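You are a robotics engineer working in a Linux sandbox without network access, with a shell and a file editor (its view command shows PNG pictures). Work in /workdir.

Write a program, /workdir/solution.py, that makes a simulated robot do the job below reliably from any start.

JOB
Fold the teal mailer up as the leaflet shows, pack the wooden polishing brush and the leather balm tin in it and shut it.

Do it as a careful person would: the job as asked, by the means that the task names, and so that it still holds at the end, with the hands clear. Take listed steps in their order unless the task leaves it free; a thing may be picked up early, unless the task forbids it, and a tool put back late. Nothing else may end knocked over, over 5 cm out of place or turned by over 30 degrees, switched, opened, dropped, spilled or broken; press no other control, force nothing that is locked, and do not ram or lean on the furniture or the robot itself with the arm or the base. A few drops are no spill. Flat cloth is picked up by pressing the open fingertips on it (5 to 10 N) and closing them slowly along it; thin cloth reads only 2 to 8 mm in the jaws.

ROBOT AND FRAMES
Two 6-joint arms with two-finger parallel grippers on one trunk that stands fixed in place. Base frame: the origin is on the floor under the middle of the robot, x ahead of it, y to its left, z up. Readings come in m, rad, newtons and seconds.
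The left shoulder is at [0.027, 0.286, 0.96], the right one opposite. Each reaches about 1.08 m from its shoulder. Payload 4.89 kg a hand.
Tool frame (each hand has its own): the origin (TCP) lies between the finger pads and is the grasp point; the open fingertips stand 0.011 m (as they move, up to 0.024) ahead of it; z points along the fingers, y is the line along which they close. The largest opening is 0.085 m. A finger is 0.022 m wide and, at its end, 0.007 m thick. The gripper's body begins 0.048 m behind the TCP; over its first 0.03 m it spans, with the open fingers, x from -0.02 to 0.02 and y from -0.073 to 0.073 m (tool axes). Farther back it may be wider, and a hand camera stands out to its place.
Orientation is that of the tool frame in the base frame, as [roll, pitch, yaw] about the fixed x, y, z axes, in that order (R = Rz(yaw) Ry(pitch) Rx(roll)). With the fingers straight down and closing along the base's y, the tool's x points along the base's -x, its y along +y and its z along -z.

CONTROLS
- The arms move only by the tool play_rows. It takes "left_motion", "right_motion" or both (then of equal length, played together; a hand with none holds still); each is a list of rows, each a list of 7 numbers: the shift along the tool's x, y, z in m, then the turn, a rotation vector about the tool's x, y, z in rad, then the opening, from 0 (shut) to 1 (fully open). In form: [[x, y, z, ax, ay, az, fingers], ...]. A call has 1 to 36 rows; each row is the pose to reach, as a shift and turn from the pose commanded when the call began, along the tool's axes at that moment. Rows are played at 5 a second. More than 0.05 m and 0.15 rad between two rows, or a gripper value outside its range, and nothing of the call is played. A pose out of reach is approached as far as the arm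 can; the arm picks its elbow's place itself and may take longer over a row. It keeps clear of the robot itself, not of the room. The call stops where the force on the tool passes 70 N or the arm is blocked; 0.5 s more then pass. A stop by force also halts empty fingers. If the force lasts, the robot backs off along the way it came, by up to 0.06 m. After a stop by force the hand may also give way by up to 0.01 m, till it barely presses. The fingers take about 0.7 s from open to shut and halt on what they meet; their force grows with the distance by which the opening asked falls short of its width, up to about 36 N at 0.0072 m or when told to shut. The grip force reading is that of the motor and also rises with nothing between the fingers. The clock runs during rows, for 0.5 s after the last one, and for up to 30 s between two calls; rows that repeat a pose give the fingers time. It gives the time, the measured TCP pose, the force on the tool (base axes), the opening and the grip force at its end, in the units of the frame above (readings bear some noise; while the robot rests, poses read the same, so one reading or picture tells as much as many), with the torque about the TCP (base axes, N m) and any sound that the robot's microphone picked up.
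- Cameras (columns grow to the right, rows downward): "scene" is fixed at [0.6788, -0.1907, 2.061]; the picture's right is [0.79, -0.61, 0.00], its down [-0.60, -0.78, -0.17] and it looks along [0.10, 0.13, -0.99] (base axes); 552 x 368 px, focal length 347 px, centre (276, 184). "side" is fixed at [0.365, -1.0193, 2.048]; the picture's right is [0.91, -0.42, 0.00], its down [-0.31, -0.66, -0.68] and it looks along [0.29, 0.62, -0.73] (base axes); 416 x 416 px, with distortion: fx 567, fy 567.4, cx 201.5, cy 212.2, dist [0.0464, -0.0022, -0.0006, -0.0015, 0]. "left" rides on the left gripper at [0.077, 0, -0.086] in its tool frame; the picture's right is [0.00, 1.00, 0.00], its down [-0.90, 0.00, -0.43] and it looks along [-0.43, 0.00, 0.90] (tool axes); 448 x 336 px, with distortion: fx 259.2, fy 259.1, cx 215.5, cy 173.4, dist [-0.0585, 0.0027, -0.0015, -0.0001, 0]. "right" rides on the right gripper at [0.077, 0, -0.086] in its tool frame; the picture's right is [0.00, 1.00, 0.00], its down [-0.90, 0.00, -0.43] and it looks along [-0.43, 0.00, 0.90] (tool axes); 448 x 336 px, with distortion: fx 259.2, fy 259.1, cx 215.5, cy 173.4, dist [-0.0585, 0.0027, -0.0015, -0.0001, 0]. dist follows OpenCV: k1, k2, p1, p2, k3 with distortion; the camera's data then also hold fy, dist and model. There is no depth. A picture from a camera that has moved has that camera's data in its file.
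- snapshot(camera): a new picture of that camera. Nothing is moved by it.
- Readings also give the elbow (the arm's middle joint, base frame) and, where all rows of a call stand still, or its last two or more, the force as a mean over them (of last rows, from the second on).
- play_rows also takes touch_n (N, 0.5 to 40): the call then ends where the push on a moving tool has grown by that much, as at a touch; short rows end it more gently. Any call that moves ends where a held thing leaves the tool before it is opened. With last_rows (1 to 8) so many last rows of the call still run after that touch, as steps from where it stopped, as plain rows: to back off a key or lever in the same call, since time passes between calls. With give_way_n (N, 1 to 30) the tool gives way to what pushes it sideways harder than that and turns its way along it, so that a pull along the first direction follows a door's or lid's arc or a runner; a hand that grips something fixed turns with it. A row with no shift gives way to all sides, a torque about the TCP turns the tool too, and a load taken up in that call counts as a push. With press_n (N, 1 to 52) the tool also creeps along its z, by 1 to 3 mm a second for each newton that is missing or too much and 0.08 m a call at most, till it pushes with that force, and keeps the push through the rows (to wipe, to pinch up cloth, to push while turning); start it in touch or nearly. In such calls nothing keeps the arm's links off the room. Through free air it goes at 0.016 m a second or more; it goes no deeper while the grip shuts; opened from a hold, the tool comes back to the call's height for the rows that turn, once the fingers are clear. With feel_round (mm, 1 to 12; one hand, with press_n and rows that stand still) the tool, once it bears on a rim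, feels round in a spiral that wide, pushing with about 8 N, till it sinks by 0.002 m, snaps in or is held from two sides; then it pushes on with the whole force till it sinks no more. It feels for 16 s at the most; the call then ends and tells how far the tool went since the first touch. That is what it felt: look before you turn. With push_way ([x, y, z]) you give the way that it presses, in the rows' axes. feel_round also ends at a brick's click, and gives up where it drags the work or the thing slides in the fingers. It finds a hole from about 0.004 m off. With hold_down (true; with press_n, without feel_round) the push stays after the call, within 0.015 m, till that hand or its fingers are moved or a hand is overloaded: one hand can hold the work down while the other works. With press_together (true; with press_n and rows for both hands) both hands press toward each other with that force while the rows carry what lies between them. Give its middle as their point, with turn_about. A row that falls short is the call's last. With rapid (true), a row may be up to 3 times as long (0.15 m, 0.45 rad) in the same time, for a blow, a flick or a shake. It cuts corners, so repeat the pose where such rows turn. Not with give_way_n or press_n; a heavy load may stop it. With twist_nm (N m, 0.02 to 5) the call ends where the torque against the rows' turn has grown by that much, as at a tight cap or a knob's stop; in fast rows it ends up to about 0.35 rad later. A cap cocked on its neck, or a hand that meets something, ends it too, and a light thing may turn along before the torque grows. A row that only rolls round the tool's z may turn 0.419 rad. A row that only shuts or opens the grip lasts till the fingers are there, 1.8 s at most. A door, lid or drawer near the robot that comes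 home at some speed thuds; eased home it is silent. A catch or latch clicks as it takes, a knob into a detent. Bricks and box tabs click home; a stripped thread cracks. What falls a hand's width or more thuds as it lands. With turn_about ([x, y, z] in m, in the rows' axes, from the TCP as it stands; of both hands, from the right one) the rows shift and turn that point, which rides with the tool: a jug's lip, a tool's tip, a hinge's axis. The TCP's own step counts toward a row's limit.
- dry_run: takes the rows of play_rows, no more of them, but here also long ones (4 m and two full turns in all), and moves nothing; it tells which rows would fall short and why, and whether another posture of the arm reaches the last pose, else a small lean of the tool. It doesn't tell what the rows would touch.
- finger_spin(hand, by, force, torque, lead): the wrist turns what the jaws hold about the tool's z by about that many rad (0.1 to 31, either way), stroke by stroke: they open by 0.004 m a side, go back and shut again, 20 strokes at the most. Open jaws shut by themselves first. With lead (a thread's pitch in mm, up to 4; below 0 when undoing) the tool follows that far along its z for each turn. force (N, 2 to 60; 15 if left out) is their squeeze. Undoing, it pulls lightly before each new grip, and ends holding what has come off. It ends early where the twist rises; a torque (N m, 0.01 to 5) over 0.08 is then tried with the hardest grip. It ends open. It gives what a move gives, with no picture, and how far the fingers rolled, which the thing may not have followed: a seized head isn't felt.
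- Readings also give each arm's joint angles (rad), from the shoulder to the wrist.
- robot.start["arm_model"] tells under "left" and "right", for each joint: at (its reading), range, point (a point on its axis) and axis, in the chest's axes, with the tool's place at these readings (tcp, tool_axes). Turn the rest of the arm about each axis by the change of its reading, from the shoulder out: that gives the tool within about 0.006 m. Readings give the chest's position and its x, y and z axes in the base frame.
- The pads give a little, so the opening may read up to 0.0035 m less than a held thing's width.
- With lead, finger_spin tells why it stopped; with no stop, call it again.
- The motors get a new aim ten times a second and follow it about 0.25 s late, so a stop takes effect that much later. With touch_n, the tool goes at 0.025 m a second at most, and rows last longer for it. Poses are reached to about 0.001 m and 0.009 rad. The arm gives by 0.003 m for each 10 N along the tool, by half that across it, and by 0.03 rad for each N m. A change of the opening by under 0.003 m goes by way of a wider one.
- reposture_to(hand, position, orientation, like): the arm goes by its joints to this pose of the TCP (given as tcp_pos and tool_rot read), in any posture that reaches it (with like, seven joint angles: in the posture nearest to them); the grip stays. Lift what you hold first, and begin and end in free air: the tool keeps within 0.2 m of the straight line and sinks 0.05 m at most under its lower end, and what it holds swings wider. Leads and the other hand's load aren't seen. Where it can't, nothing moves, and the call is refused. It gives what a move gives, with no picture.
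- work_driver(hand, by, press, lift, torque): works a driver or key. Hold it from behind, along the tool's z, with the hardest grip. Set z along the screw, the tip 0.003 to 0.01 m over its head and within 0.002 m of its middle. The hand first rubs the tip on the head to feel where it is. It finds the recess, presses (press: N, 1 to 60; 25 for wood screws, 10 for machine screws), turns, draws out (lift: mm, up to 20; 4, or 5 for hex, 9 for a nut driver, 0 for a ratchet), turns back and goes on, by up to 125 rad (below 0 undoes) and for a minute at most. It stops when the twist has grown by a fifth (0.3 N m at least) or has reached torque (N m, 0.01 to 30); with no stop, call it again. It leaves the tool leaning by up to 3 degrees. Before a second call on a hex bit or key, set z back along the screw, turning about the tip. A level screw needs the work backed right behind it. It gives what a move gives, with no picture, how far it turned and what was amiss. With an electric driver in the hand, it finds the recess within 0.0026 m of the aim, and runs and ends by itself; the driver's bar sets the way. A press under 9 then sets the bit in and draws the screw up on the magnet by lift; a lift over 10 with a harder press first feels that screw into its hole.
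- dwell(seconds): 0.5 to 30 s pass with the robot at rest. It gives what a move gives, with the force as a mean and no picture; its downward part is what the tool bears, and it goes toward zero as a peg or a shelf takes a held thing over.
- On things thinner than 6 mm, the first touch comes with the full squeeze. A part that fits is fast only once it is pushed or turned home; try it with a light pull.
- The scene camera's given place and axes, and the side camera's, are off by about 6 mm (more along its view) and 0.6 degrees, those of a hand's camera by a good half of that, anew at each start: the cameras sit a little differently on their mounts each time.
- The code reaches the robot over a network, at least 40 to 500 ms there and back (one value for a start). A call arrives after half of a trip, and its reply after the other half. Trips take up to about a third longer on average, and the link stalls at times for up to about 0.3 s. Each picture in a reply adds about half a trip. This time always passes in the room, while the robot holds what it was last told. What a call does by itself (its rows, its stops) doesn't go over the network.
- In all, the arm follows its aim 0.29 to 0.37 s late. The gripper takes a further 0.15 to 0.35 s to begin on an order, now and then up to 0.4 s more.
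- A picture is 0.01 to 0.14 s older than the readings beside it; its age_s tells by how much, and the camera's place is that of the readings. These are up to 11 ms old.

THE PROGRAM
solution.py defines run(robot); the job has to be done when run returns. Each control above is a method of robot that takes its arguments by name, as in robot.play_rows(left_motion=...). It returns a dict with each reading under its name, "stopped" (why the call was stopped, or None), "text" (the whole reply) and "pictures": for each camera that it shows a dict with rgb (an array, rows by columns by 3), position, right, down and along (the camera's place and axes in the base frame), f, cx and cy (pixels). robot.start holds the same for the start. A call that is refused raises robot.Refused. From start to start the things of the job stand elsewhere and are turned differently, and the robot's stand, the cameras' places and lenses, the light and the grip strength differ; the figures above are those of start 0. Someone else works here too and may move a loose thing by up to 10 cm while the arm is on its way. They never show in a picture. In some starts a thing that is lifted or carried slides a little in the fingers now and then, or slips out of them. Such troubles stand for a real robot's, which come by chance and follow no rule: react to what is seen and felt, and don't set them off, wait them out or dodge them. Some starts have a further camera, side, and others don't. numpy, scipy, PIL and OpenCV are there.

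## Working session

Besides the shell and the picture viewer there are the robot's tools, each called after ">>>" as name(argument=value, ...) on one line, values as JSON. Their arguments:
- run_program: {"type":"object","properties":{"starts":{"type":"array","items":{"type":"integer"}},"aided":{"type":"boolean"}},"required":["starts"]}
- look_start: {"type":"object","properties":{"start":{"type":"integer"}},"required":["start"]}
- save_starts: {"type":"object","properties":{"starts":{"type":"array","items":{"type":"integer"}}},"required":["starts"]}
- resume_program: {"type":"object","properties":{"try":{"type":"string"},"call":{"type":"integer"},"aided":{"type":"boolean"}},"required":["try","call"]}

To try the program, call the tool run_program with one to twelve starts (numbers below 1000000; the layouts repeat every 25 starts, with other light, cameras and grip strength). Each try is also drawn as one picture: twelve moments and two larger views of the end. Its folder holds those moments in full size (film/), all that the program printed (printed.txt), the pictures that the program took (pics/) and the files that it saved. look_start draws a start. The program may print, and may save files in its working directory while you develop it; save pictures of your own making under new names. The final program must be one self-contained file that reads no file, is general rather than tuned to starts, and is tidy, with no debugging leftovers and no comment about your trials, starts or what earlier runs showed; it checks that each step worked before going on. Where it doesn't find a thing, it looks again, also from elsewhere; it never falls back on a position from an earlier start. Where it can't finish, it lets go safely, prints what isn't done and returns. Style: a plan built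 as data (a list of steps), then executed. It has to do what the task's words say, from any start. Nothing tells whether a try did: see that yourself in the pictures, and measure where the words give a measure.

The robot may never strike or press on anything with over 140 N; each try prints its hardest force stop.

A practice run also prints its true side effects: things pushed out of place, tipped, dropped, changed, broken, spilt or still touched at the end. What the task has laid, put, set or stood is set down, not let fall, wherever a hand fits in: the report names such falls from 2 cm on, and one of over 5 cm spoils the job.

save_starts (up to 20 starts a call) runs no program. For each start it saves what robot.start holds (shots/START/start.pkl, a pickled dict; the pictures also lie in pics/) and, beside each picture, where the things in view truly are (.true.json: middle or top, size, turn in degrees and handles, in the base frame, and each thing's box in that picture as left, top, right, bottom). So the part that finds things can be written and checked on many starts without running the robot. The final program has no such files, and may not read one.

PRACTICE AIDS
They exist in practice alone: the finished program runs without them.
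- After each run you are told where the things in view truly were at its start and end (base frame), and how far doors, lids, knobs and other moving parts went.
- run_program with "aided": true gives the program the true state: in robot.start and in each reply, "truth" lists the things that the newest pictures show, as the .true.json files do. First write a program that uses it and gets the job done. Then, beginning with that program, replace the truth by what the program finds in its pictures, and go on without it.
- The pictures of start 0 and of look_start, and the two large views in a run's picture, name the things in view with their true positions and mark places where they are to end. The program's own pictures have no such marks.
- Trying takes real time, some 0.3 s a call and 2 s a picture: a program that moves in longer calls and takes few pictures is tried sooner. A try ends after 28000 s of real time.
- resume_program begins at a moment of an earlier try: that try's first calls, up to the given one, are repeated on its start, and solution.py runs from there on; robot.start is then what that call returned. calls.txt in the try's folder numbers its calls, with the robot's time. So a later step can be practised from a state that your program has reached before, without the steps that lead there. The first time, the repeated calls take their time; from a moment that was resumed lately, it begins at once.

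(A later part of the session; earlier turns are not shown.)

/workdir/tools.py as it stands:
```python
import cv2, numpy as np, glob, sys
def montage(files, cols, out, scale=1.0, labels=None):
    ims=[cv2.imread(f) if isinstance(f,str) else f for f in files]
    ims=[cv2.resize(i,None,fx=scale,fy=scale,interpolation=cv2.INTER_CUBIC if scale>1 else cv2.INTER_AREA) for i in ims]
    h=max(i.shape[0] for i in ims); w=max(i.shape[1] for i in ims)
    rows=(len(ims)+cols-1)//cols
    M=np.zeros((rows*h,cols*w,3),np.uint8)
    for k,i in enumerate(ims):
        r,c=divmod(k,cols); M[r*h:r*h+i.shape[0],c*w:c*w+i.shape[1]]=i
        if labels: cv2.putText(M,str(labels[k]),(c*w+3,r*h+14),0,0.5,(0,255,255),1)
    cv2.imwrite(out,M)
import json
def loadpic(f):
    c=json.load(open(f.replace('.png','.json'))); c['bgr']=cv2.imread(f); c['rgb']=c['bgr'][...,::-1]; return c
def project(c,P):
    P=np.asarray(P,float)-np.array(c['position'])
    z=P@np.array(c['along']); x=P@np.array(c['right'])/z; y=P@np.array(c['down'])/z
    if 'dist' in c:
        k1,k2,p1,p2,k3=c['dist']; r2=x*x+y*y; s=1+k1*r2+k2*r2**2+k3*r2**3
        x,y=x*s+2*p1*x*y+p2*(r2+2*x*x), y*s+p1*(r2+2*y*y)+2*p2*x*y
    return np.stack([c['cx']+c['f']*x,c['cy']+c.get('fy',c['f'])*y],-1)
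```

View /workdir/v/a.png

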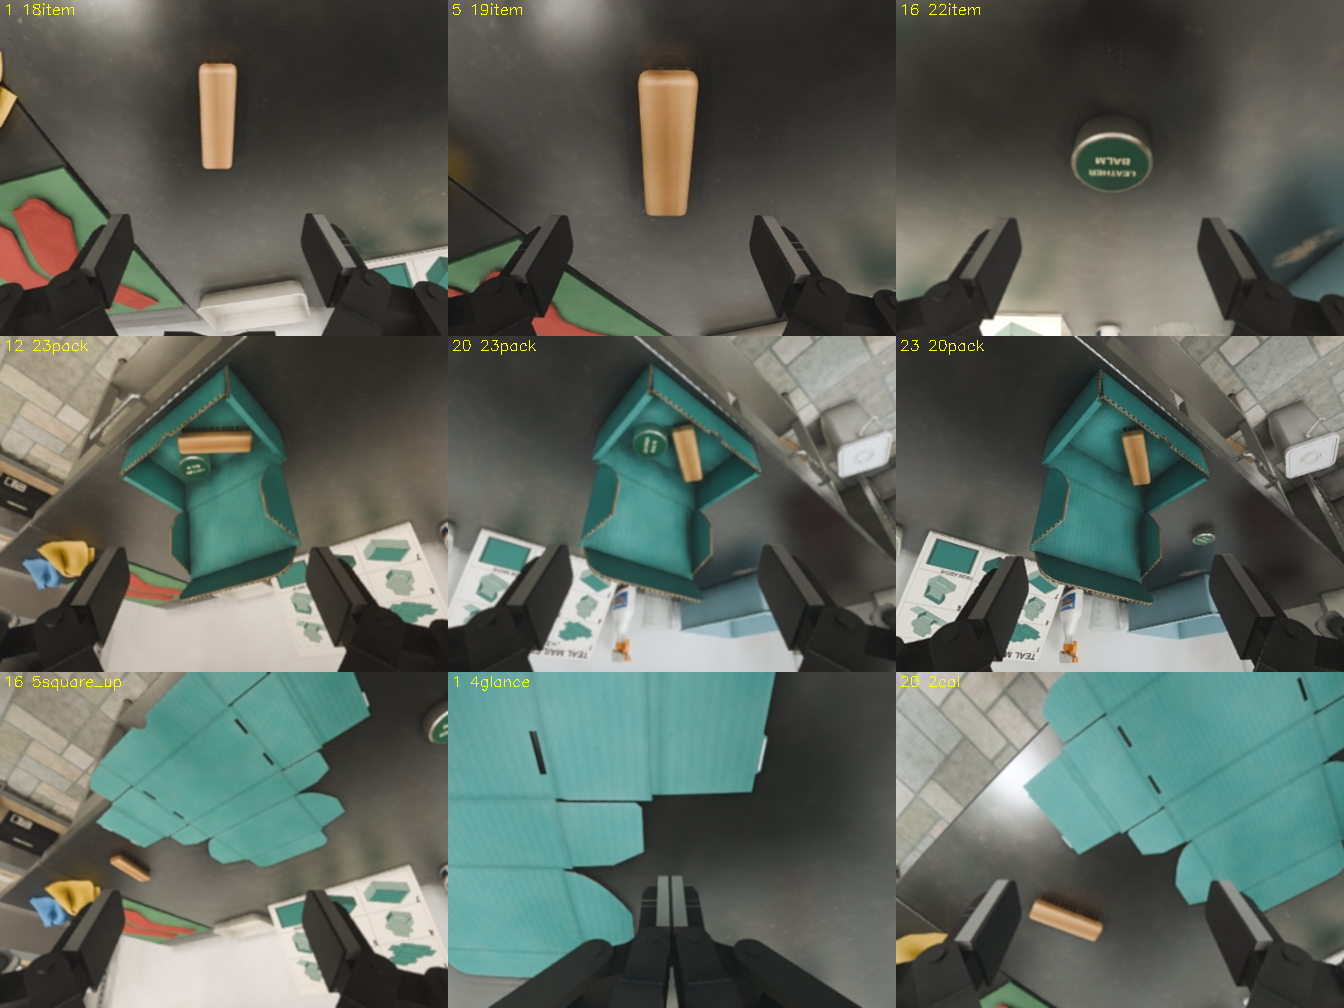

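```bash
cd /workdir && ls && wc -l src/*.py && cat src/a_motion.py
```

```text
__pycache__
dev.py
e1.py
e2.py
e3.py
e4.py
e5.py
e6.py
e_drag.py
exp1.py
kin.py
lib0.py
mk.sh
pics
rep.py
rr.py
runs
shots
solution.py
src
src_old1
start0
t0.py
t1.py
t10.py
t11.py
t12.py
t13.py
t14.py
t15.py
t16.py
t2.py
t2b.py
t3.py
t4.py
t5.py
t6.py
t7.py
t8.py
t9.py
tools.py
tr.py
v
vt.py
  159 src/a_motion.py
  256 src/b_sight.py
  224 src/c_fold.py
   99 src/d_lid.py
   51 src/e_pack.py
  789 total
import re

import cv2
import numpy as np
from scipy.spatial.transform import Rotation

HANDS = ("left", "right")
SIDE = {"left": 1, "right": -1}
OTHER = {"left": "right", "right": "left"}
JAWS = 85.0          # widest opening, mm
PAD = 11.0           # half a finger's width, mm
FINGER = 6.5         # a finger's thickness at its end, mm
STIFFNESS = 2.2      # how hard a fingertip pushes for each mm that it is held back, N


class Failed(Exception):
    """A step could not be done."""


def cos(deg):
    return np.cos(np.radians(deg))


def sin(deg):
    return np.sin(np.radians(deg))


def ramp(x, x0, x1):
    """0 before x0, 1 after x1, linear in between."""
    return float(np.clip((x - x0) / (x1 - x0), 0, 1))


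def tip_reach(gap):
    """How far the fingertips stand ahead of the TCP at this opening (mm)."""
    return np.sqrt(57.5 ** 2 - (gap / 2 - 5.7) ** 2) - 33.1


def attitude(camera, lean=(0, 0)):
    """Fingers down, the hand camera toward the bearing `camera`, the wrist then leant by `lean` (degrees along u, v)."""
    down = np.array([[cos(camera), sin(camera), 0], [sin(camera), -cos(camera), 0], [0, 0, -1]])
    return Rotation.from_rotvec(np.radians([-lean[1], lean[0], 0])).as_matrix() @ down


class Frame:
    """A frame on the counter top, in mm: u ahead, v to the left, w up."""

    def __init__(self, x, y, z, yaw):
        self.origin = np.array([x, y, z], float)
        self.yaw = float(yaw)
        self.R = Rotation.from_euler("z", yaw, degrees=True).as_matrix()

    def world(self, points):
        return self.origin + np.asarray(points, float) @ self.R.T / 1000

    def local(self, points):
        return (np.asarray(points, float) - self.origin) @ self.R * 1000

    def toward(self, other, share):
        return Frame(*(self.origin + (other.origin - self.origin) * share), self.yaw + (other.yaw - self.yaw) * share)

    def steps(self, other):
        return int(np.linalg.norm(other.origin - self.origin) / 0.012 + abs(other.yaw - self.yaw) / 4) + 1

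    def pose(self, place, camera, lean=(0, 0), gap=0.0, point=(0, 0), side=1, roll=0.0):
        """Hand pose that puts `point` of the fingertips' plane (tool x, y) at `place`; side -1 mirrors it in v."""
        rolled = Rotation.from_euler("x", -side * roll, degrees=True).as_matrix()
        R = self.R @ rolled @ attitude(side * camera, (lean[0], side * lean[1]))
        offset = np.array([point[0], side * point[1], tip_reach(gap)]) / 1000
        return self.world([place[0], side * place[1], place[2]]) - R @ offset, R, gap


def blend(a, b, share):
    """The pose that lies this share of the way from a to b, with b's opening."""
    turn = Rotation.from_matrix(a[1].T @ b[1]).as_rotvec()
    return a[0] + (b[0] - a[0]) * share, a[1] @ Rotation.from_rotvec(turn * share).as_matrix(), b[2]


def between(a, b, step=45.0):
    """Poses from a (left out) to b, at most `step` mm and one row's turn apart."""
    turn = Rotation.from_matrix(a[1].T @ b[1]).as_rotvec()
    most = 0.41 if np.hypot(turn[0], turn[1]) + np.linalg.norm(b[0] - a[0]) < 1e-6 else 0.145
    n = int(np.ceil(max(np.linalg.norm(b[0] - a[0]) * 1000 / step, np.linalg.norm(turn) / most, 1)))
    return [blend(a, b, k / n) for k in range(1, n + 1)]


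def lifted(pose, mm):
    return pose[0] + [0, 0, mm / 1000], pose[1], pose[2]


class Hands:
    """Keeps the commanded poses and turns lists of poses into rows."""

    def __init__(self, robot):
        self.robot = robot
        self.reply = robot.start
        self.carrying = False
        self.aim = {h: (*self.measured(h), min(JAWS, self.width(h))) for h in HANDS}

    def measured(self, hand):
        return (np.array(self.reply[hand + "_tcp_pos"]),
                Rotation.from_euler("xyz", self.reply[hand + "_tool_rot"]).as_matrix())

    def width(self, hand):
        return self.reply[hand + "_width"] * 1000

    def force(self, hand):
        return np.array(self.reply.get(hand + "_mean force", self.reply[hand + "_contact_force"]))

    def move(self, left=None, right=None, step=45.0, **options):
        """Takes each hand through its list of poses, both at once. Returns why it stopped, or None."""
        paths = {}
        for hand, poses in zip(HANDS, (left, right)):
            if poses:
                stations = [self.aim[hand]] + list(poses)
                paths[hand] = [p for a, b in zip(stations, stations[1:]) for p in between(a, b, step)]
        count = max(len(p) for p in paths.values())
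        paths = {hand: (path + path[-1:] * count)[:count] for hand, path in paths.items()}
        for first in range(0, count, 36):
            stopped = self.play({hand: path[first:first + 36] for hand, path in paths.items()}, options)
            if stopped and "left the tool" in stopped and not self.carrying:
                row = first + int(re.search(r"row (\d+)", stopped).group(1))
                return self.move(**{hand: path[row - 1:] for hand, path in paths.items()}, step=step, **options)
            if stopped:
                return stopped
        return None

    def play(self, paths, options):
        rows = {}
        for hand, path in paths.items():
            p0, R0, _ = self.aim[hand]
            rows[hand + "_motion"] = [
                [*map(float, R0.T @ (p - p0)), *map(float, Rotation.from_matrix(R0.T @ R).as_rotvec()), gap / JAWS]
                for p, R, gap in path]
        self.reply = self.robot.play_rows(**rows, **options)
        if self.reply["stopped"]: dprint('   STOP', self.reply["stopped"][:150], self.force('left').round(), self.force('right').round())
        for hand, path in paths.items():
            trust = 1.0 if self.reply["stopped"] else 0.4 * (np.linalg.norm(self.force(hand)) < 2.5)
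            self.aim[hand] = blend(path[-1], (*self.measured(hand), path[-1][2]), trust)
        return self.reply["stopped"]

    def wait(self, seconds):
        self.reply = self.robot.dwell(seconds=seconds)

    def one(self, hand, poses, **options):
        return self.move(**{hand: poses}, **options)

    def bear(self, hand, newtons):
        """Shifts the aim of a hand that rests on something till it presses straight down with this force."""
        for _ in range(3):
            excess = self.force(hand) - [0, 0, newtons]
            if np.linalg.norm(excess) < 0.15 * newtons + 1:
                return
            p, R, gap = self.aim[hand]
            shift = np.clip(excess / STIFFNESS * [0.7, 0.7, 1], -8, 8) / 1000
            self.one(hand, [(p + shift, R, gap)] * 3)

    def feel(self, hand, goal, step=0.8, newtons=2.5):
        """Creeps toward goal. True if the hand met something on the way."""
        return self.one(hand, [goal], step=step, touch_n=newtons) is not None
```

```bash
cd /workdir && cat src/b_sight.py && cat vt.py && cat t16.py
```

```text
# The mailer's dimensions in its own frame (mm): u toward the lid, v to the left.
HALF_DEPTH, HALF_WIDTH, HEIGHT, CARD = 63.5, 103.3, 63.0, 3.0
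EAR_CREASE, WING_CREASE, LID, FLAP = 100.0, 91.5, 123.8, 57.2


def blank():
    """The sheet's panels, parents first: name -> (parent, point on the crease, its axis, outline, edges that are creases)."""
    def whole(half):
        return half + [(u, -v) for u, v in half[::-1]]
    panels = {
        "base": (None, (0, 0), (0, 1), whole([(-63.5, 103.3), (63.5, 103.3)]), (0, 1, 2, 3)),
        "front wall": ("base", (-63.5, 0), (0, 1), whole([(-127, 100), (-63.5, 100)]), (0, 1, 2)),
        "back wall": ("base", (63.5, 0), (0, -1), whole([(63.5, 100), (126.5, 100)]), (0, 1, 2, 3)),
        "lid": ("back wall", (126.5, 0), (0, -1), whole([(126.5, 91.5), (250.3, 91.5)]), (0, 1, 2, 3)),
        "tuck flap": ("lid", (250.3, 0), (0, -1), whole([(250.3, 87.5), (292, 87.5), (302.5, 82), (307.5, 71)]), (7,))}
    ear = [(67, 100), (67, 156), (70, 159.5), (109, 159.5), (122, 136), (124.5, 100)]
    wing = [(128, 91.5), (135, 111.5), (150, 128), (165, 138), (182, 146), (225, 146), (243, 91.5)]
    for hand, side in SIDE.items():
        for name, parent, outline, creases in (
                ("front ear", "front wall", [(-u, v) for u, v in ear], (5,)),
                ("back ear", "back wall", ear, (5,)),
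                ("wing", "lid", wing, (6,)),
                ("outer wall", "base", [(-65, 103.3), (-65, 166.2), (65, 166.2), (65, 103.3)], (1, 3)),
                ("wall top", hand + " outer wall", [(-61, 166.2), (-61, 172.9), (61, 172.9), (61, 166.2)], (1, 3)),
                ("inner wall", hand + " wall top", [(-61, 172.9), (-58, 233.3), (58, 233.3), (61, 172.9)], (3,))):
            outline = [(u, side * v) for u, v in outline]
            panels[f"{hand} {name}"] = (parent, outline[0], (side, 0), outline, creases)
    return panels


class Mailer:
    """The mailer's shape for a given state: a dict of its place (x, y, z, yaw) and of each crease's angle."""

    def __init__(self):
        self.panels = blank()
        self.names = list(self.panels)
        self.outlines, samples = [], []
        self.borders = np.zeros((len(self.names), 8, 3))
        for k, (_, _, _, outline, creases) in enumerate(self.panels.values()):
            corners = np.array(outline, float)
            self.outlines.append(corners)
            for e, (a, b) in enumerate(zip(corners, np.roll(corners, -1, 0))):
                length = np.linalg.norm(b - a)
                normal = np.array([b[1] - a[1], a[0] - b[0]]) / length
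                normal *= np.sign(normal @ (a - corners.mean(0)))
                self.borders[k, e] = *normal, -normal @ a
                count = int(length / 7)
                samples += [(*(a + (b - a) * (i + 0.5) / count), *normal, k, e not in creases) for i in range(count)]
        samples = np.array(samples)
        self.spots, self.normals = samples[:, :2], samples[:, 2:4]
        self.owner, self.cut = samples[:, 4].astype(int), samples[:, 5] > 0

    def placed(self, state):
        """Each panel's rotation and shift, which take its place in the flat sheet (mm) to the base frame (mm)."""
        turns = Rotation.from_rotvec([np.radians(state.get(name, 0.0)) * np.array([*panel[2], 0])
                                      for name, panel in self.panels.items()]).as_matrix()
        R, t = np.empty((len(turns), 3, 3)), np.empty((len(turns), 3))
        R[0] = Frame(0, 0, 0, state["yaw"]).R
        t[0] = state["x"], state["y"], state["z"] + CARD / 2
        for k, (parent, pivot, *_) in list(enumerate(self.panels.values()))[1:]:
            p = self.names.index(parent)
            R[k] = R[p] @ turns[k]
            t[k] = t[p] + (R[p] - R[k])[:, :2] @ pivot
        return R, t

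    def edge_points(self, R, t, eye, chosen=slice(None)):
        """The sampled edge points, on the face that is turned to the eye."""
        face = np.sign(np.einsum("ki,ki->k", eye - t, R[:, :, 2])) * CARD / 2
        owner = self.owner[chosen]
        return np.einsum("nij,nj->ni", R[owner], np.c_[self.spots[chosen], face[owner]]) + t[owner]

    def hits(self, R, t, eye, points):
        """Where the line of sight through each point meets each panel, 1 being at the point; infinite for a miss."""
        start = np.einsum("kij,ki->kj", R, eye - t)[:, None]
        way = (points - eye) @ R
        share = -start[..., 2] / np.where(abs(way[..., 2]) < 1e-9, 1e-9, way[..., 2])
        flat = start[..., :2] + share[..., None] * way[..., :2]
        outside = flat @ self.borders[..., :2].transpose(0, 2, 1) + self.borders[:, None, :, 2]
        return np.where((outside.max(2) <= 0) & (share > 0), share, np.inf)

    def contour(self, state, view):
        """The samples at which the teal should end in this view: their numbers, pixels and outward directions."""
        R, t = self.placed(state)
        eye = view.eye(state)
        points = self.edge_points(R, t, eye)
        sight = points - eye
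        far = np.linalg.norm(sight, axis=1)
        sight /= far[:, None]
        normals = np.einsum("nij,nj->ni", R[self.owner][:, :, :2], self.normals)
        across = np.cross(np.cross(R[self.owner][:, :, 2], normals), sight)
        across *= (np.sign(np.sum(across * normals, 1)) / (np.linalg.norm(across, axis=1) + 1e-9))[:, None]
        step = across * (2.5 * far / view.focal)[:, None]
        inner, outer = (self.hits(R, t, eye, points + way * step) for way in (-1, 1))
        shown = (inner.argmin(0) == self.owner) & np.isfinite(inner.min(0))
        raw_edge = self.cut & (np.sum(normals * sight, 1) < -0.45) & (outer.min(0) > 1 + 12 / far)
        pixels = view.project(points, state)
        outward = view.project(points + step, state) - pixels
        chosen = np.flatnonzero(shown & (np.isinf(outer.min(0)) | raw_edge) & view.sees(pixels))
        return chosen, pixels[chosen], outward[chosen] / np.linalg.norm(outward[chosen], axis=1)[:, None]

    def silhouette(self, state, view):
        R, t = self.placed(state)
        return view.draw([outline @ R[k, :, :2].T + t[k] for k, outline in enumerate(self.outlines)], state)


class View:
    """A picture with its camera's geometry and its colours, balanced to a neutral grey. Lengths are in mm."""

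    def __init__(self, name, picture, gap=None):
        self.name, self.focal = name, picture["f"]
        self.place = np.array(picture["position"]) * 1000
        self.axes = np.array([picture[k] for k in ("right", "down", "along")])
        self.matrix = np.array([[self.focal, 0, picture["cx"]], [0, picture.get("fy", self.focal), picture["cy"]], [0, 0, 1]])
        self.dist = np.array(picture.get("dist", np.zeros(5)), float)
        rgb = picture["rgb"].astype(np.float32)
        grey = rgb[(np.ptp(rgb, axis=2) < 0.22 * rgb.max(2)) & (rgb.min(2) > 35) & (rgb.max(2) < 245)]
        if len(grey) > 500:
            rgb = rgb / np.median(grey / grey[:, 1:2], axis=0)
        red, green, blue = cv2.split(cv2.GaussianBlur(rgb, (0, 0), 0.6))
        self.bright, self.tint = green, green - red
        self.cool, self.warm = self.tint / (green + red + 10), (green - blue) / (green + blue + 10)
        self.teal = (self.cool > 0.13) & (abs(self.warm) < 0.08)
        self.free = np.ones(green.shape, bool) if gap is None else ~self.fingers(gap)

    def fingers(self, gap):
        """Where the hand's own fingers stand in its camera's picture."""
        tip = tip_reach(gap)
        axes = np.array([[0, 1, 0], [-0.902, 0, -0.432], [-0.432, 0, 0.902]])
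        parts = [[(x * a, side * y, z) for x, y, z in part for a in (1, -1)] for side in (1, -1) for part in (
            [(13, gap / 2 - 2, tip + 2), (13, gap / 2 + 10, tip + 2), (16, gap / 2 - 3, tip - 42), (16, gap / 2 + 16, tip - 36)],
            [(17, gap / 2 + 14, tip - 30), (17, gap / 2 + 35, tip - 44), (21, gap / 2 - 3, tip - 40), (22, 0, -50), (22, 70, -62)])]
        return self.draw([(np.array(part) - [77, 0, -86]) @ axes.T @ self.axes + self.place for part in parts], {})

    def mount(self, state):
        """The small shift (mm) and turn (degrees) by which this camera sits off its given place."""
        return np.array([state.get((self.name, k), 0.0) for k in range(6)])

    def eye(self, state):
        return self.place + self.mount(state)[:3] @ self.axes

    def turned(self, state):
        return Rotation.from_rotvec(self.mount(state)[3:], degrees=True).as_matrix() @ self.axes

    def project(self, points, state):
        seen = (points - self.eye(state)) @ self.turned(state).T
        x, y = np.clip(seen[:, :2] / np.maximum(seen[:, 2:], 1), -1.6, 1.6).T
        k1, k2, p1, p2, k3 = self.dist
        r2 = x * x + y * y
        bend = 1 + r2 * (k1 + r2 * (k2 + r2 * k3))
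        bent = np.c_[x * bend + 2 * p1 * x * y + p2 * (r2 + 2 * x * x), y * bend + p1 * (r2 + 2 * y * y) + 2 * p2 * x * y]
        return bent * self.matrix.diagonal()[:2] + self.matrix[:2, 2]

    def ground(self, pixels, height, state):
        """The points at this height that the pixels show."""
        flat = cv2.undistortPoints(np.array(pixels, float).reshape(-1, 1, 2), self.matrix, self.dist)[:, 0]
        rays, eye = np.c_[flat, np.ones(len(flat))] @ self.turned(state), self.eye(state)
        return eye + rays * ((height - eye[2]) / np.minimum(rays[:, 2:], -0.05))

    def draw(self, parts, state):
        """The mask of these convex parts, each given by its corners."""
        mask = np.zeros(self.bright.shape, np.uint8)
        pixels = np.round(self.project(np.concatenate(parts), state) * 16).astype(np.int32)
        for part in np.split(pixels, np.cumsum([len(p) for p in parts])[:-1]):
            cv2.fillConvexPoly(mask, cv2.convexHull(part), 1, shift=4)
        return mask > 0

    def sees(self, pixels):
        size = self.free.shape[::-1]
        x, y = np.clip(pixels, 0, np.subtract(size, 1)).round().astype(int).T
        return np.all((pixels > 3) & (pixels < np.subtract(size, 4)), axis=1) & self.free[y, x]

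    def profile(self, image, pixels, outward, offsets):
        """The image's values along a short line through each pixel."""
        at = (pixels[:, None] + outward[:, None] * offsets[:, None]).astype(np.float32)
        return cv2.remap(image, at[..., 0], at[..., 1], cv2.INTER_LINEAR, borderMode=cv2.BORDER_REPLICATE)

    def teal_edge(self, pixels, outward, reach):
        """How far outward of each pixel the teal ends, the nearest such place within reach; NaN where there is none."""
        if not len(pixels):
            return np.zeros(0)
        offsets = np.arange(-reach - 2.5, reach + 2.6, 0.5)
        tint, cool = (self.profile(image, pixels, outward, offsets) for image in (self.tint, self.cool))
        n, rows = len(offsets), np.arange(len(pixels))
        fall = tint[:, 2:n - 4] - tint[:, 4:n - 2]
        before, here, after = fall[:, 1:-3], fall[:, 2:-2], fall[:, 3:-1]
        inside, outside = cool[:, :n - 10], np.minimum(cool[:, 7:n - 3], cool[:, 10:])
        good = (here >= before) & (here > after) & (here > 2) & (inside > 0.13) & (outside < 0.55 * inside)
        best = np.where(good, abs(offsets[5:-5]), np.inf).argmin(1)
        before, here, after = before[rows, best], here[rows, best], after[rows, best]
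        fine = 0.25 * (after - before) / np.maximum(2 * here - before - after, 1e-6)
        return np.where(good[rows, best], offsets[5:-5][best] + fine, np.nan)


MAILER = Mailer()


def overlap(state, views):
    """How well the mailer's silhouette covers the teal and nothing else."""
    score = 0.0
    for view in views:
        mask = MAILER.silhouette(state, view) & view.free
        teal = np.count_nonzero(mask & view.teal)
        score += (teal - 0.7 * (np.count_nonzero(mask) - teal)) * (np.linalg.norm(view.place[2] - state["z"]) / view.focal) ** 2
    return score


def evidence(state, views, reach=2.0):
    """For each panel, how many of the edge samples that should show do, and how many should."""
    counts = np.zeros((2, len(MAILER.names)))
    for view in views:
        chosen, pixels, outward = MAILER.contour(state, view)
        found = np.isfinite(view.teal_edge(pixels, outward, reach))
        counts += [np.bincount(MAILER.owner[chosen], weights, len(MAILER.names)) for weights in (found, None)]
    return counts


def climb(state, score, steps, rounds=4):
    """Improves the score by trying each of the steps both ways, with ever smaller ones."""
    best = score(state)
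    for size in 0.5 ** np.arange(rounds):
        improved = True
        while improved:
            improved = False
            for trial in [{**state, key: state[key] + way * size * step} for key, step in steps.items() for way in (1, -1)]:
                value = score(trial)
                if value > best:
                    state, best, improved = trial, value, True
    return state


def refine(state, views, spread, reaches=(9, 6, 4, 3, 2, 2)):
    """Pulls the model's edges onto those in the pictures. `spread` names what is free, and how far it is likely to be off."""
    keys, prior, stiffness = list(spread), state, 1 / np.array(list(spread.values()), float) ** 2

    def offsets(trial, matches):
        R, t = MAILER.placed(trial)
        return np.concatenate([np.sum((view.project(MAILER.edge_points(R, t, view.eye(trial), chosen), trial) - seen) * outward, 1)
                               for view, chosen, seen, outward in matches])
    for reach in reaches:
        matches = []
        for view in views:
            chosen, pixels, outward = MAILER.contour(state, view)
            shift = view.teal_edge(pixels, outward, reach)
            found = np.isfinite(shift)
            matches.append((view, chosen[found], (pixels + outward * shift[:, None])[found], outward[found]))
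        error = offsets(state, matches)
        slope = np.array([offsets({**state, key: state.get(key, 0.0) + 0.1}, matches) - error for key in keys]).T / 0.1
        drift = np.array([state.get(key, 0.0) - prior.get(key, 0.0) for key in keys])
        step = np.zeros(len(keys))
        for _ in range(5):
            weight = 0.5 / (1 + ((error + slope @ step) / (0.3 * reach)) ** 2)
            step = -np.linalg.solve(slope.T @ (slope * weight[:, None]) + np.diag(stiffness), slope.T @ (weight * error) + stiffness * drift)
        state = {**state, **{key: state.get(key, 0.0) + d for key, d in zip(keys, step)}}
    return state
import pickle,glob,numpy as np,cv2,time,json
from rr import load
from tools import montage
g=load(); globals().update({k:v for k,v in g.items() if not k.startswith('__')})
TN={n:'teal mailer '+n.replace('wing','lid wing') for n in MAILER.names}
def look(d,k,cams=('left','right')):
    L=pickle.load(open(f'{d}/look{k:02d}.pkl','rb'))
    return L,[View(c,p,L['reply'][c+'_width']*1000 if c in HANDS else None) for c,p in L['pictures'].items() if c in cams]
def tstate(T):
    m=T['teal mailer']; s=dict(x=m['centre'][0]*1000,y=m['centre'][1]*1000,z=820.,yaw=m['yaw']+90.)
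    s.update({n:T[t]['now'] for n,t in TN.items() if t in T and n!='base'}); return s
def show(L,v,state,S=1.5):
    im=cv2.resize(L['pictures'][v.name]['rgb'][...,::-1].copy(),None,fx=S,fy=S,interpolation=cv2.INTER_CUBIC)
    fr=cv2.resize(v.free.astype(np.uint8),im.shape[1::-1],interpolation=0)==0; im[fr,2]=np.clip(im[fr,2].astype(int)+50,0,255)
    c,p,o=MAILER.contour(state,v); e=v.teal_edge(p,o,2)
    for q,x in zip(p,e): cv2.circle(im,tuple(np.round(((q+.5)*S-.5)*16).astype(int)),20,(0,0,255) if np.isnan(x) else (0,255,255),-1,cv2.LINE_AA,4)
    return im
from vt import *
res=[]
for d in sorted(glob.glob('runs/030_start*')):
    V=[];Ls=[]
    for k in (1,2,3):
        L,v=look(d,k,('left','right','scene')); V+=v; Ls+=[L]*len(v)
    t=tstate(L['truth']); s=dict(t); s['x']+=4; s['yaw']+=1; t0=time.time()
    sp=dict(x=50,y=50,yaw=20)
    for c,(a,b) in dict(left=(2.5,.25),right=(2.5,.25),scene=(6,.5)).items(): sp.update({(c,k):a if k<3 else b for k in range(6)})
    s=refine(s,V,sp); e=evidence(s,V)
    s2=refine(s,V,{**sp,'z':20},(2,2))
    print(d[-7:],[round(s[k]-t[k],1) for k in('x','y','yaw')],'z',round(s2['z']-820,1),e.sum(1),*[np.round([s[c,k] for k in range(6)],2) for c in HANDS],round(time.time()-t0,1))
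    pickle.dump(s,open(f'v/cal{d.split("start")[1]}.pk','wb'))
    for v in V[:-1]:
        c,p,o=MAILER.contour(s,v); x=v.teal_edge(p,o,3); far=np.linalg.norm(MAILER.edge_points(*MAILER.placed(s),v.eye(s),c)-v.eye(s),axis=1)/v.focal; res+=list(zip(c,x*far))
montage([show(Ls[i],V[i],s) for i in (0,3,4,6)],2,'v/a.png')
res=np.array(res); key={}
for c,x in res:
    c=int(c); n=MAILER.names[MAILER.owner[c]]; N=MAILER.normals[c].round(2)*[1,-1 if 'right' in n else 1]+0; key.setdefault((n.replace('left ','').replace('right ',''),tuple(N.tolist())),[]).append(x)
for k,v in key.items():
    if len(v)>30: print(k,len(v),round(np.nanmedian(v),1),round(np.isnan(v).mean(),2),end=' | ')
```

```bash
cd /workdir && cat src/c_fold.py
```

```text
WALL_REST = 75.0     # where an overfolded wall springs back to, degrees
SETTING = 7.0        # how long a crease is held overfolded so that it takes its set, s


def swing(angle, radius, behind=0.0):
    """A point `radius` from a crease and `behind` a panel that is folded by `angle`: (outward, up)."""
    return radius * cos(angle) + behind * sin(angle), radius * sin(angle) - behind * cos(angle)


def hold(job, hand, approach, place, camera, lean, gap=0.0, high=110, newtons=32):
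    """Presses the mailer down with the shut fingers, while the other hand goes through `approach`.

    Returns the way out."""
    def at(above):
        pose = job.box.pose((place[0], place[1], place[2] + above), camera, lean, gap, side=SIDE[hand])
        return lifted(pose, PAD * abs(pose[1][2, 0]) + FINGER * abs(pose[1][2, 1]))
    job.hands.move(**{hand: [at(high), at(10), at(3), at(-3), at(-0.28 * newtons)], OTHER[hand]: approach})
    job.hands.bear(hand, newtons)
    return [at(0), at(high)]


def square_up(job, depth):
    """Cages the sheet between two fingertips in opposite inner corners and slides it to its station."""
    box, hands, goal = job.box, job.hands, job.station(depth)
    rear = "left" if goal.yaw > box.yaw else "right"

    def at(frame, hand, du, dv, w):
        way = 1 if hand == rear else -1
        return frame.pose((way * (66 + du), 161 + dv, w), 180, (-10 * (way > 0), 0), 0, (way * PAD, -FINGER), SIDE[hand])

    def both(stations, **options):
        hands.move(**{h: [at(f, h, *place) for f, *place in stations] for h in HANDS}, **options)
    both([(box, 9, 9, 70)])
    job.glance()
    both([(box, 9, 9, 8)])
    both([(box, 9, 9, -2), (box, 9, 0, -2), (box, 0, 0, -2)], step=5)
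    job.log('caged')
    count = box.steps(goal)
    both([(box.toward(goal, min(1, k / count)), 0, 0, -2) for k in range(1, count + 2)])
    job.box = goal
    job.log('slid')
    both([(job.box, 4, 4, 0), (job.box, 5, 5, 15), (job.box, 5, 5, 80)])


def raise_back_wall(job):
    """Tips the sheet over the counter's edge to get a finger under the lid, then swings lid and wall over."""
    box, hands = job.box, job.hands
    grip = dict(camera=180, lean=(-60, 0))

    def tipper(w):
        return box.pose((-108, 0, w), gap=60, point=(PAD, 0), **grip)

    def peg(angle, radius, v, lean=60, turn=0, behind=12):
        out, up = swing(angle, radius, behind)
        return box.pose((HALF_DEPTH + out, v, up), -90 - turn, (lean * sin(turn), lean * cos(turn)))
    hands.move(left=[peg(0, 135, 175, behind=-70), peg(0, 135, 175, behind=-12)], right=[tipper(60), tipper(12)])
    hands.move(right=[tipper(-8)], step=7)
    job.log('tipped')
    hands.move(left=[peg(0, 135, 130, behind=-12)], step=20)
    job.log('in')
    hands.move(right=[tipper(15)], step=7)
    leave = hold(job, "right", None, (-31, 0, CARD), gap=60, high=15, **grip)
    job.log('held')
    stroke = [peg(*p) for p in ((18, 125, 122, 64, 3), (32, 118, 113, 68, 8), (45, 115, 103, 68, 13), (58, 115, 93, 64, 18),
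                                (72, 115, 84, 57, 23), (90, 118, 78, 48, 30), (108, 118, 74, 40, 38), (124, 112, 72, 33, 45))]
    hands.one("left", stroke[:4])
    job.log('58')
    hands.one("left", stroke[4:] + [peg(a, 105, 72, 25, 45, 9) for a in (135, 143)])
    job.log('138')
    hands.wait(SETTING)
    job.log('set')
    hands.one("left", stroke[:3:-1] + [peg(66, 115, 130, 55, 15), peg(66, 115, 210, 50, 5)])
    job.log('rel')
    hands.move(right=leave)


def raise_front_wall(job):
    """Hooks a finger under the overhanging front wall and swings it over."""
    box, hands = job.box, job.hands

    def at(out, up):
        return box.pose((-HALF_DEPTH - out, 28, up), 180, (-45, 0), 0, (-PAD, 0), side=-1)
    leave = hold(job, "left", [at(100, 60), at(90, -25)], (12, 45, CARD), 180, (0, 20))
    job.log('held')
    hands.one("right", [at(45, -25)] + [at(*swing(a, 46, b)) for a, b in
                                       ((0, 18), (20, 10), (40, 3), (60, 1.5), (80, 1.5), (100, 1.5), (115, 1.5), (128, 1.5), (136, 1.5), (140, 1.5))])
    job.log('136')
    hands.wait(SETTING)
    job.log('set')
    hands.one("right", [at(*swing(a, 46, 1.5)) for a in (120, 95, 70)] + [at(50, 50), at(50, 110)])
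    job.log('rel')
    hands.one("left", leave)


def draw_forward(job, hand, depth):
    """Pulls the mailer by the foot of its front wall with two fingertips, which also sets it square."""
    goal = job.station(depth, job.box)

    def at(frame, u, w):
        return frame.pose((u, 0, w), 180, (0, 0), 70, (PAD, 0))
    foot = CARD / 2 - HALF_DEPTH - 1
    job.hands.one(hand, [at(job.box, foot + 16, 110), at(job.box, foot + 16, 20)])
    job.hands.one(hand, [at(job.box, foot + 16, 7), at(job.box, foot, 7), at(goal, foot, 7)], step=8)
    job.box = goal
    job.hands.one(hand, [at(goal, foot + 16, 9), at(goal, foot + 16, 110)])


def flap_path(job, side, crease, root, way, tilt, height, reach, last, lean):
    """Fingertip poses that swing a side flap of an upright panel round to `last` degrees and back.

    The panel rises from `root` (u, w) at `tilt` degrees; `way` is 1 at the back of the box, -1 at its front."""
    def at(angle, radius, rise=0.0):
        early = ramp(angle, 110, 15)
        out, inward = swing(angle, radius, 1.5 + 11 * abs(cos(angle)) + 6.5 * sin(angle))
        u, w = swing(tilt, height, -inward)
        return job.box.pose((way * (root[0] + u), crease + out, root[1] + w + rise), 180,
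                            (way * 12 * early - 20 * (1 - early) * (way > 0), lean + 14 * early), side=side)
    stroke = [at(a, reach) for a in (-18, 15, 45, 75, 100, 125, last - 10, last, last)]
    back = [at(a, reach) for a in (last - 30, last - 60)] + [at(70, reach + 6), at(60, reach + 30, 20)]
    return [at(-12, reach + 45, 70), at(-12, reach + 45)], stroke + back


def fold_ears(job, hand):
    leave = hold(job, OTHER[hand], [job.box.pose((-100, 200, 130), 180, (-15, 30), side=SIDE[hand])], (0, 36, CARD), 90, (0, 15))
    for way in (-1, 1):
        entry, stroke = flap_path(job, SIDE[hand], EAR_CREASE, (HALF_DEPTH, CARD / 2), way, WALL_REST, 18, 47, 158, 31)
        job.hands.one(hand, entry + stroke[:9])
        job.log('ear')
        job.hands.one(hand, stroke[9:] + [lifted(stroke[-1], 60)])
        job.log('rel')
    job.hands.one(OTHER[hand], leave)


def hold_by_ears(job, hand, approach):
    """Presses two ears down and toward each other, which stands the front and back walls upright."""
    def at(tilt, depth=0.0):
        out, up = swing(tilt, 57, -39)
        return job.box.pose((0, EAR_CREASE + 6, CARD / 2 + up - depth), 90, (0, 0),
                            min(JAWS, 2 * (HALF_DEPTH + out) - FINGER), side=SIDE[hand])
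    job.hands.move(**{hand: [at(71, -50), at(71, -8)], OTHER[hand]: approach})
    job.hands.one(hand, [at(71, -2), at(71, 2)] + [at(t, 3) for t in (73, 76, 79, 82, 85, 88, 91, 91, 91)])
    job.log('on ears')
    job.hands.bear(hand, 10)
    return [at(91), at(80, -4), at(71, -8), at(71, -60)]


class SideWall:
    """Finger paths for one side wall."""

    def __init__(self, job, hand):
        self.job, self.hand, self.side = job, hand, SIDE[hand]

    def hook(self, angle, u=-47, gap=0):
        out, up = swing(angle, 100, 1.5)
        return self.job.box.pose((u, HALF_WIDTH + out, up - 12), 180, (-45, 0), gap, (-PAD, -gap / 2 - FINGER), self.side)

    def over(self, u, out, up, lean=-5, gap=52):
        return self.job.box.pose((u, HALF_WIDTH + out, up), 180, (lean, 0), gap, (0, -gap / 2 - FINGER), self.side)

    def astride(self, gap, out, w, u=34, lean=-38, roll=0.0):
        return self.job.box.pose((u, HALF_WIDTH + out, w), 180, (lean, 0), gap, (0, gap / 2), self.side, roll)

    def flatten(self):
        return [self.over(-12, -34, 90, -6), self.over(-8, -44, 80), self.over(-8, -49, HEIGHT + 7)]


def raise_side_wall(job, hand):
    """Hooks a finger under the overhanging side wall, swings it up and creases its inner half over."""
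    wall = SideWall(job, hand)
    leave = hold(job, OTHER[hand], [lifted(wall.hook(0, -85), 70), wall.hook(-5, -85)], (6, 40, CARD), 90, (0, 15))
    job.log('held')
    job.hands.one(hand, [wall.hook(a) for a in (-5, 8, 20, 32, 44)] + [wall.hook(56, -45, 20), wall.hook(68, -42, 40), wall.hook(80, -39, 52)]
                  + [wall.over(-35, 3, 94, -36), wall.over(-25, -8, 98, -24), wall.over(-18, -20, 97, -14)] + wall.flatten())
    job.log('flat')
    return leave


def tuck_side_wall(job, hand):
    """Rolls the inner wall down over the ears, pinches it flat and presses its tabs home with the palm."""
    wall, hands = SideWall(job, hand), job.hands
    roll = [wall.astride(52, 9, 56, 4, -14), wall.astride(52, 9, 45, 18, -26), wall.astride(52, 6, 35, 34, -38)]
    if hands.one(hand, roll, touch_n=15):
        job.log('jam!')
        return
    job.log('down')
    hands.one(hand, [wall.astride(g, 2, w) for g, w in ((48, 28), (44, 22), (38, 20), (32, 21), (27, 23), (23, 25), (19, 27), (15, 29))])
    job.log('pinch')
    p, R, _ = wall.astride(10, 1.5, 10)
    for newtons in (42, 50, 56):
        hands.one(hand, [(p, R, 15), (p, R, 15), (p, R, 0)])
        job.log('shut')
        hard = hands.aim[hand][0] - [0, 0, (newtons - hands.force(hand)[2]) / STIFFNESS / 1000]
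        hands.one(hand, [(hard, R, 0)] * 3 + [(hard, R, g) for g in (7, 11, 15, 22)])
        job.log('pressed')
        if "click" in hands.reply["text"]:
            break
    hands.one(hand, [lifted((p, R, 22), 12), lifted((p, R, 36), 25), lifted((p, R, 36), 80)])
    job.log('rel')


def crease_side(job, hand):
    wall, hands = SideWall(job, hand), job.hands
    leave = raise_side_wall(job, hand)
    hands.wait(3)
    hands.one(hand, [wall.over(-8, -34, 90), wall.over(-8, -8, 98), wall.over(-8, 25, 95), wall.over(-8, 55, 92)])
    hands.one(OTHER[hand], leave)


def first_side(job, hand):
    wall, hands = SideWall(job, hand), job.hands
    leave = hold_by_ears(job, OTHER[hand], [wall.over(-8, 60, 170), wall.over(-8, 55, 92)])
    job.log('held')
    hands.one(hand, [wall.over(-8, 25, 93), wall.over(-8, 0, 95), wall.over(-8, -20, 95)] + wall.flatten())
    job.log('flat')
    tuck_side_wall(job, hand)
    hands.one(OTHER[hand], leave)


def second_side(job, hand):
    leave = raise_side_wall(job, hand)
    tuck_side_wall(job, hand)
    job.hands.one(OTHER[hand], leave)
```

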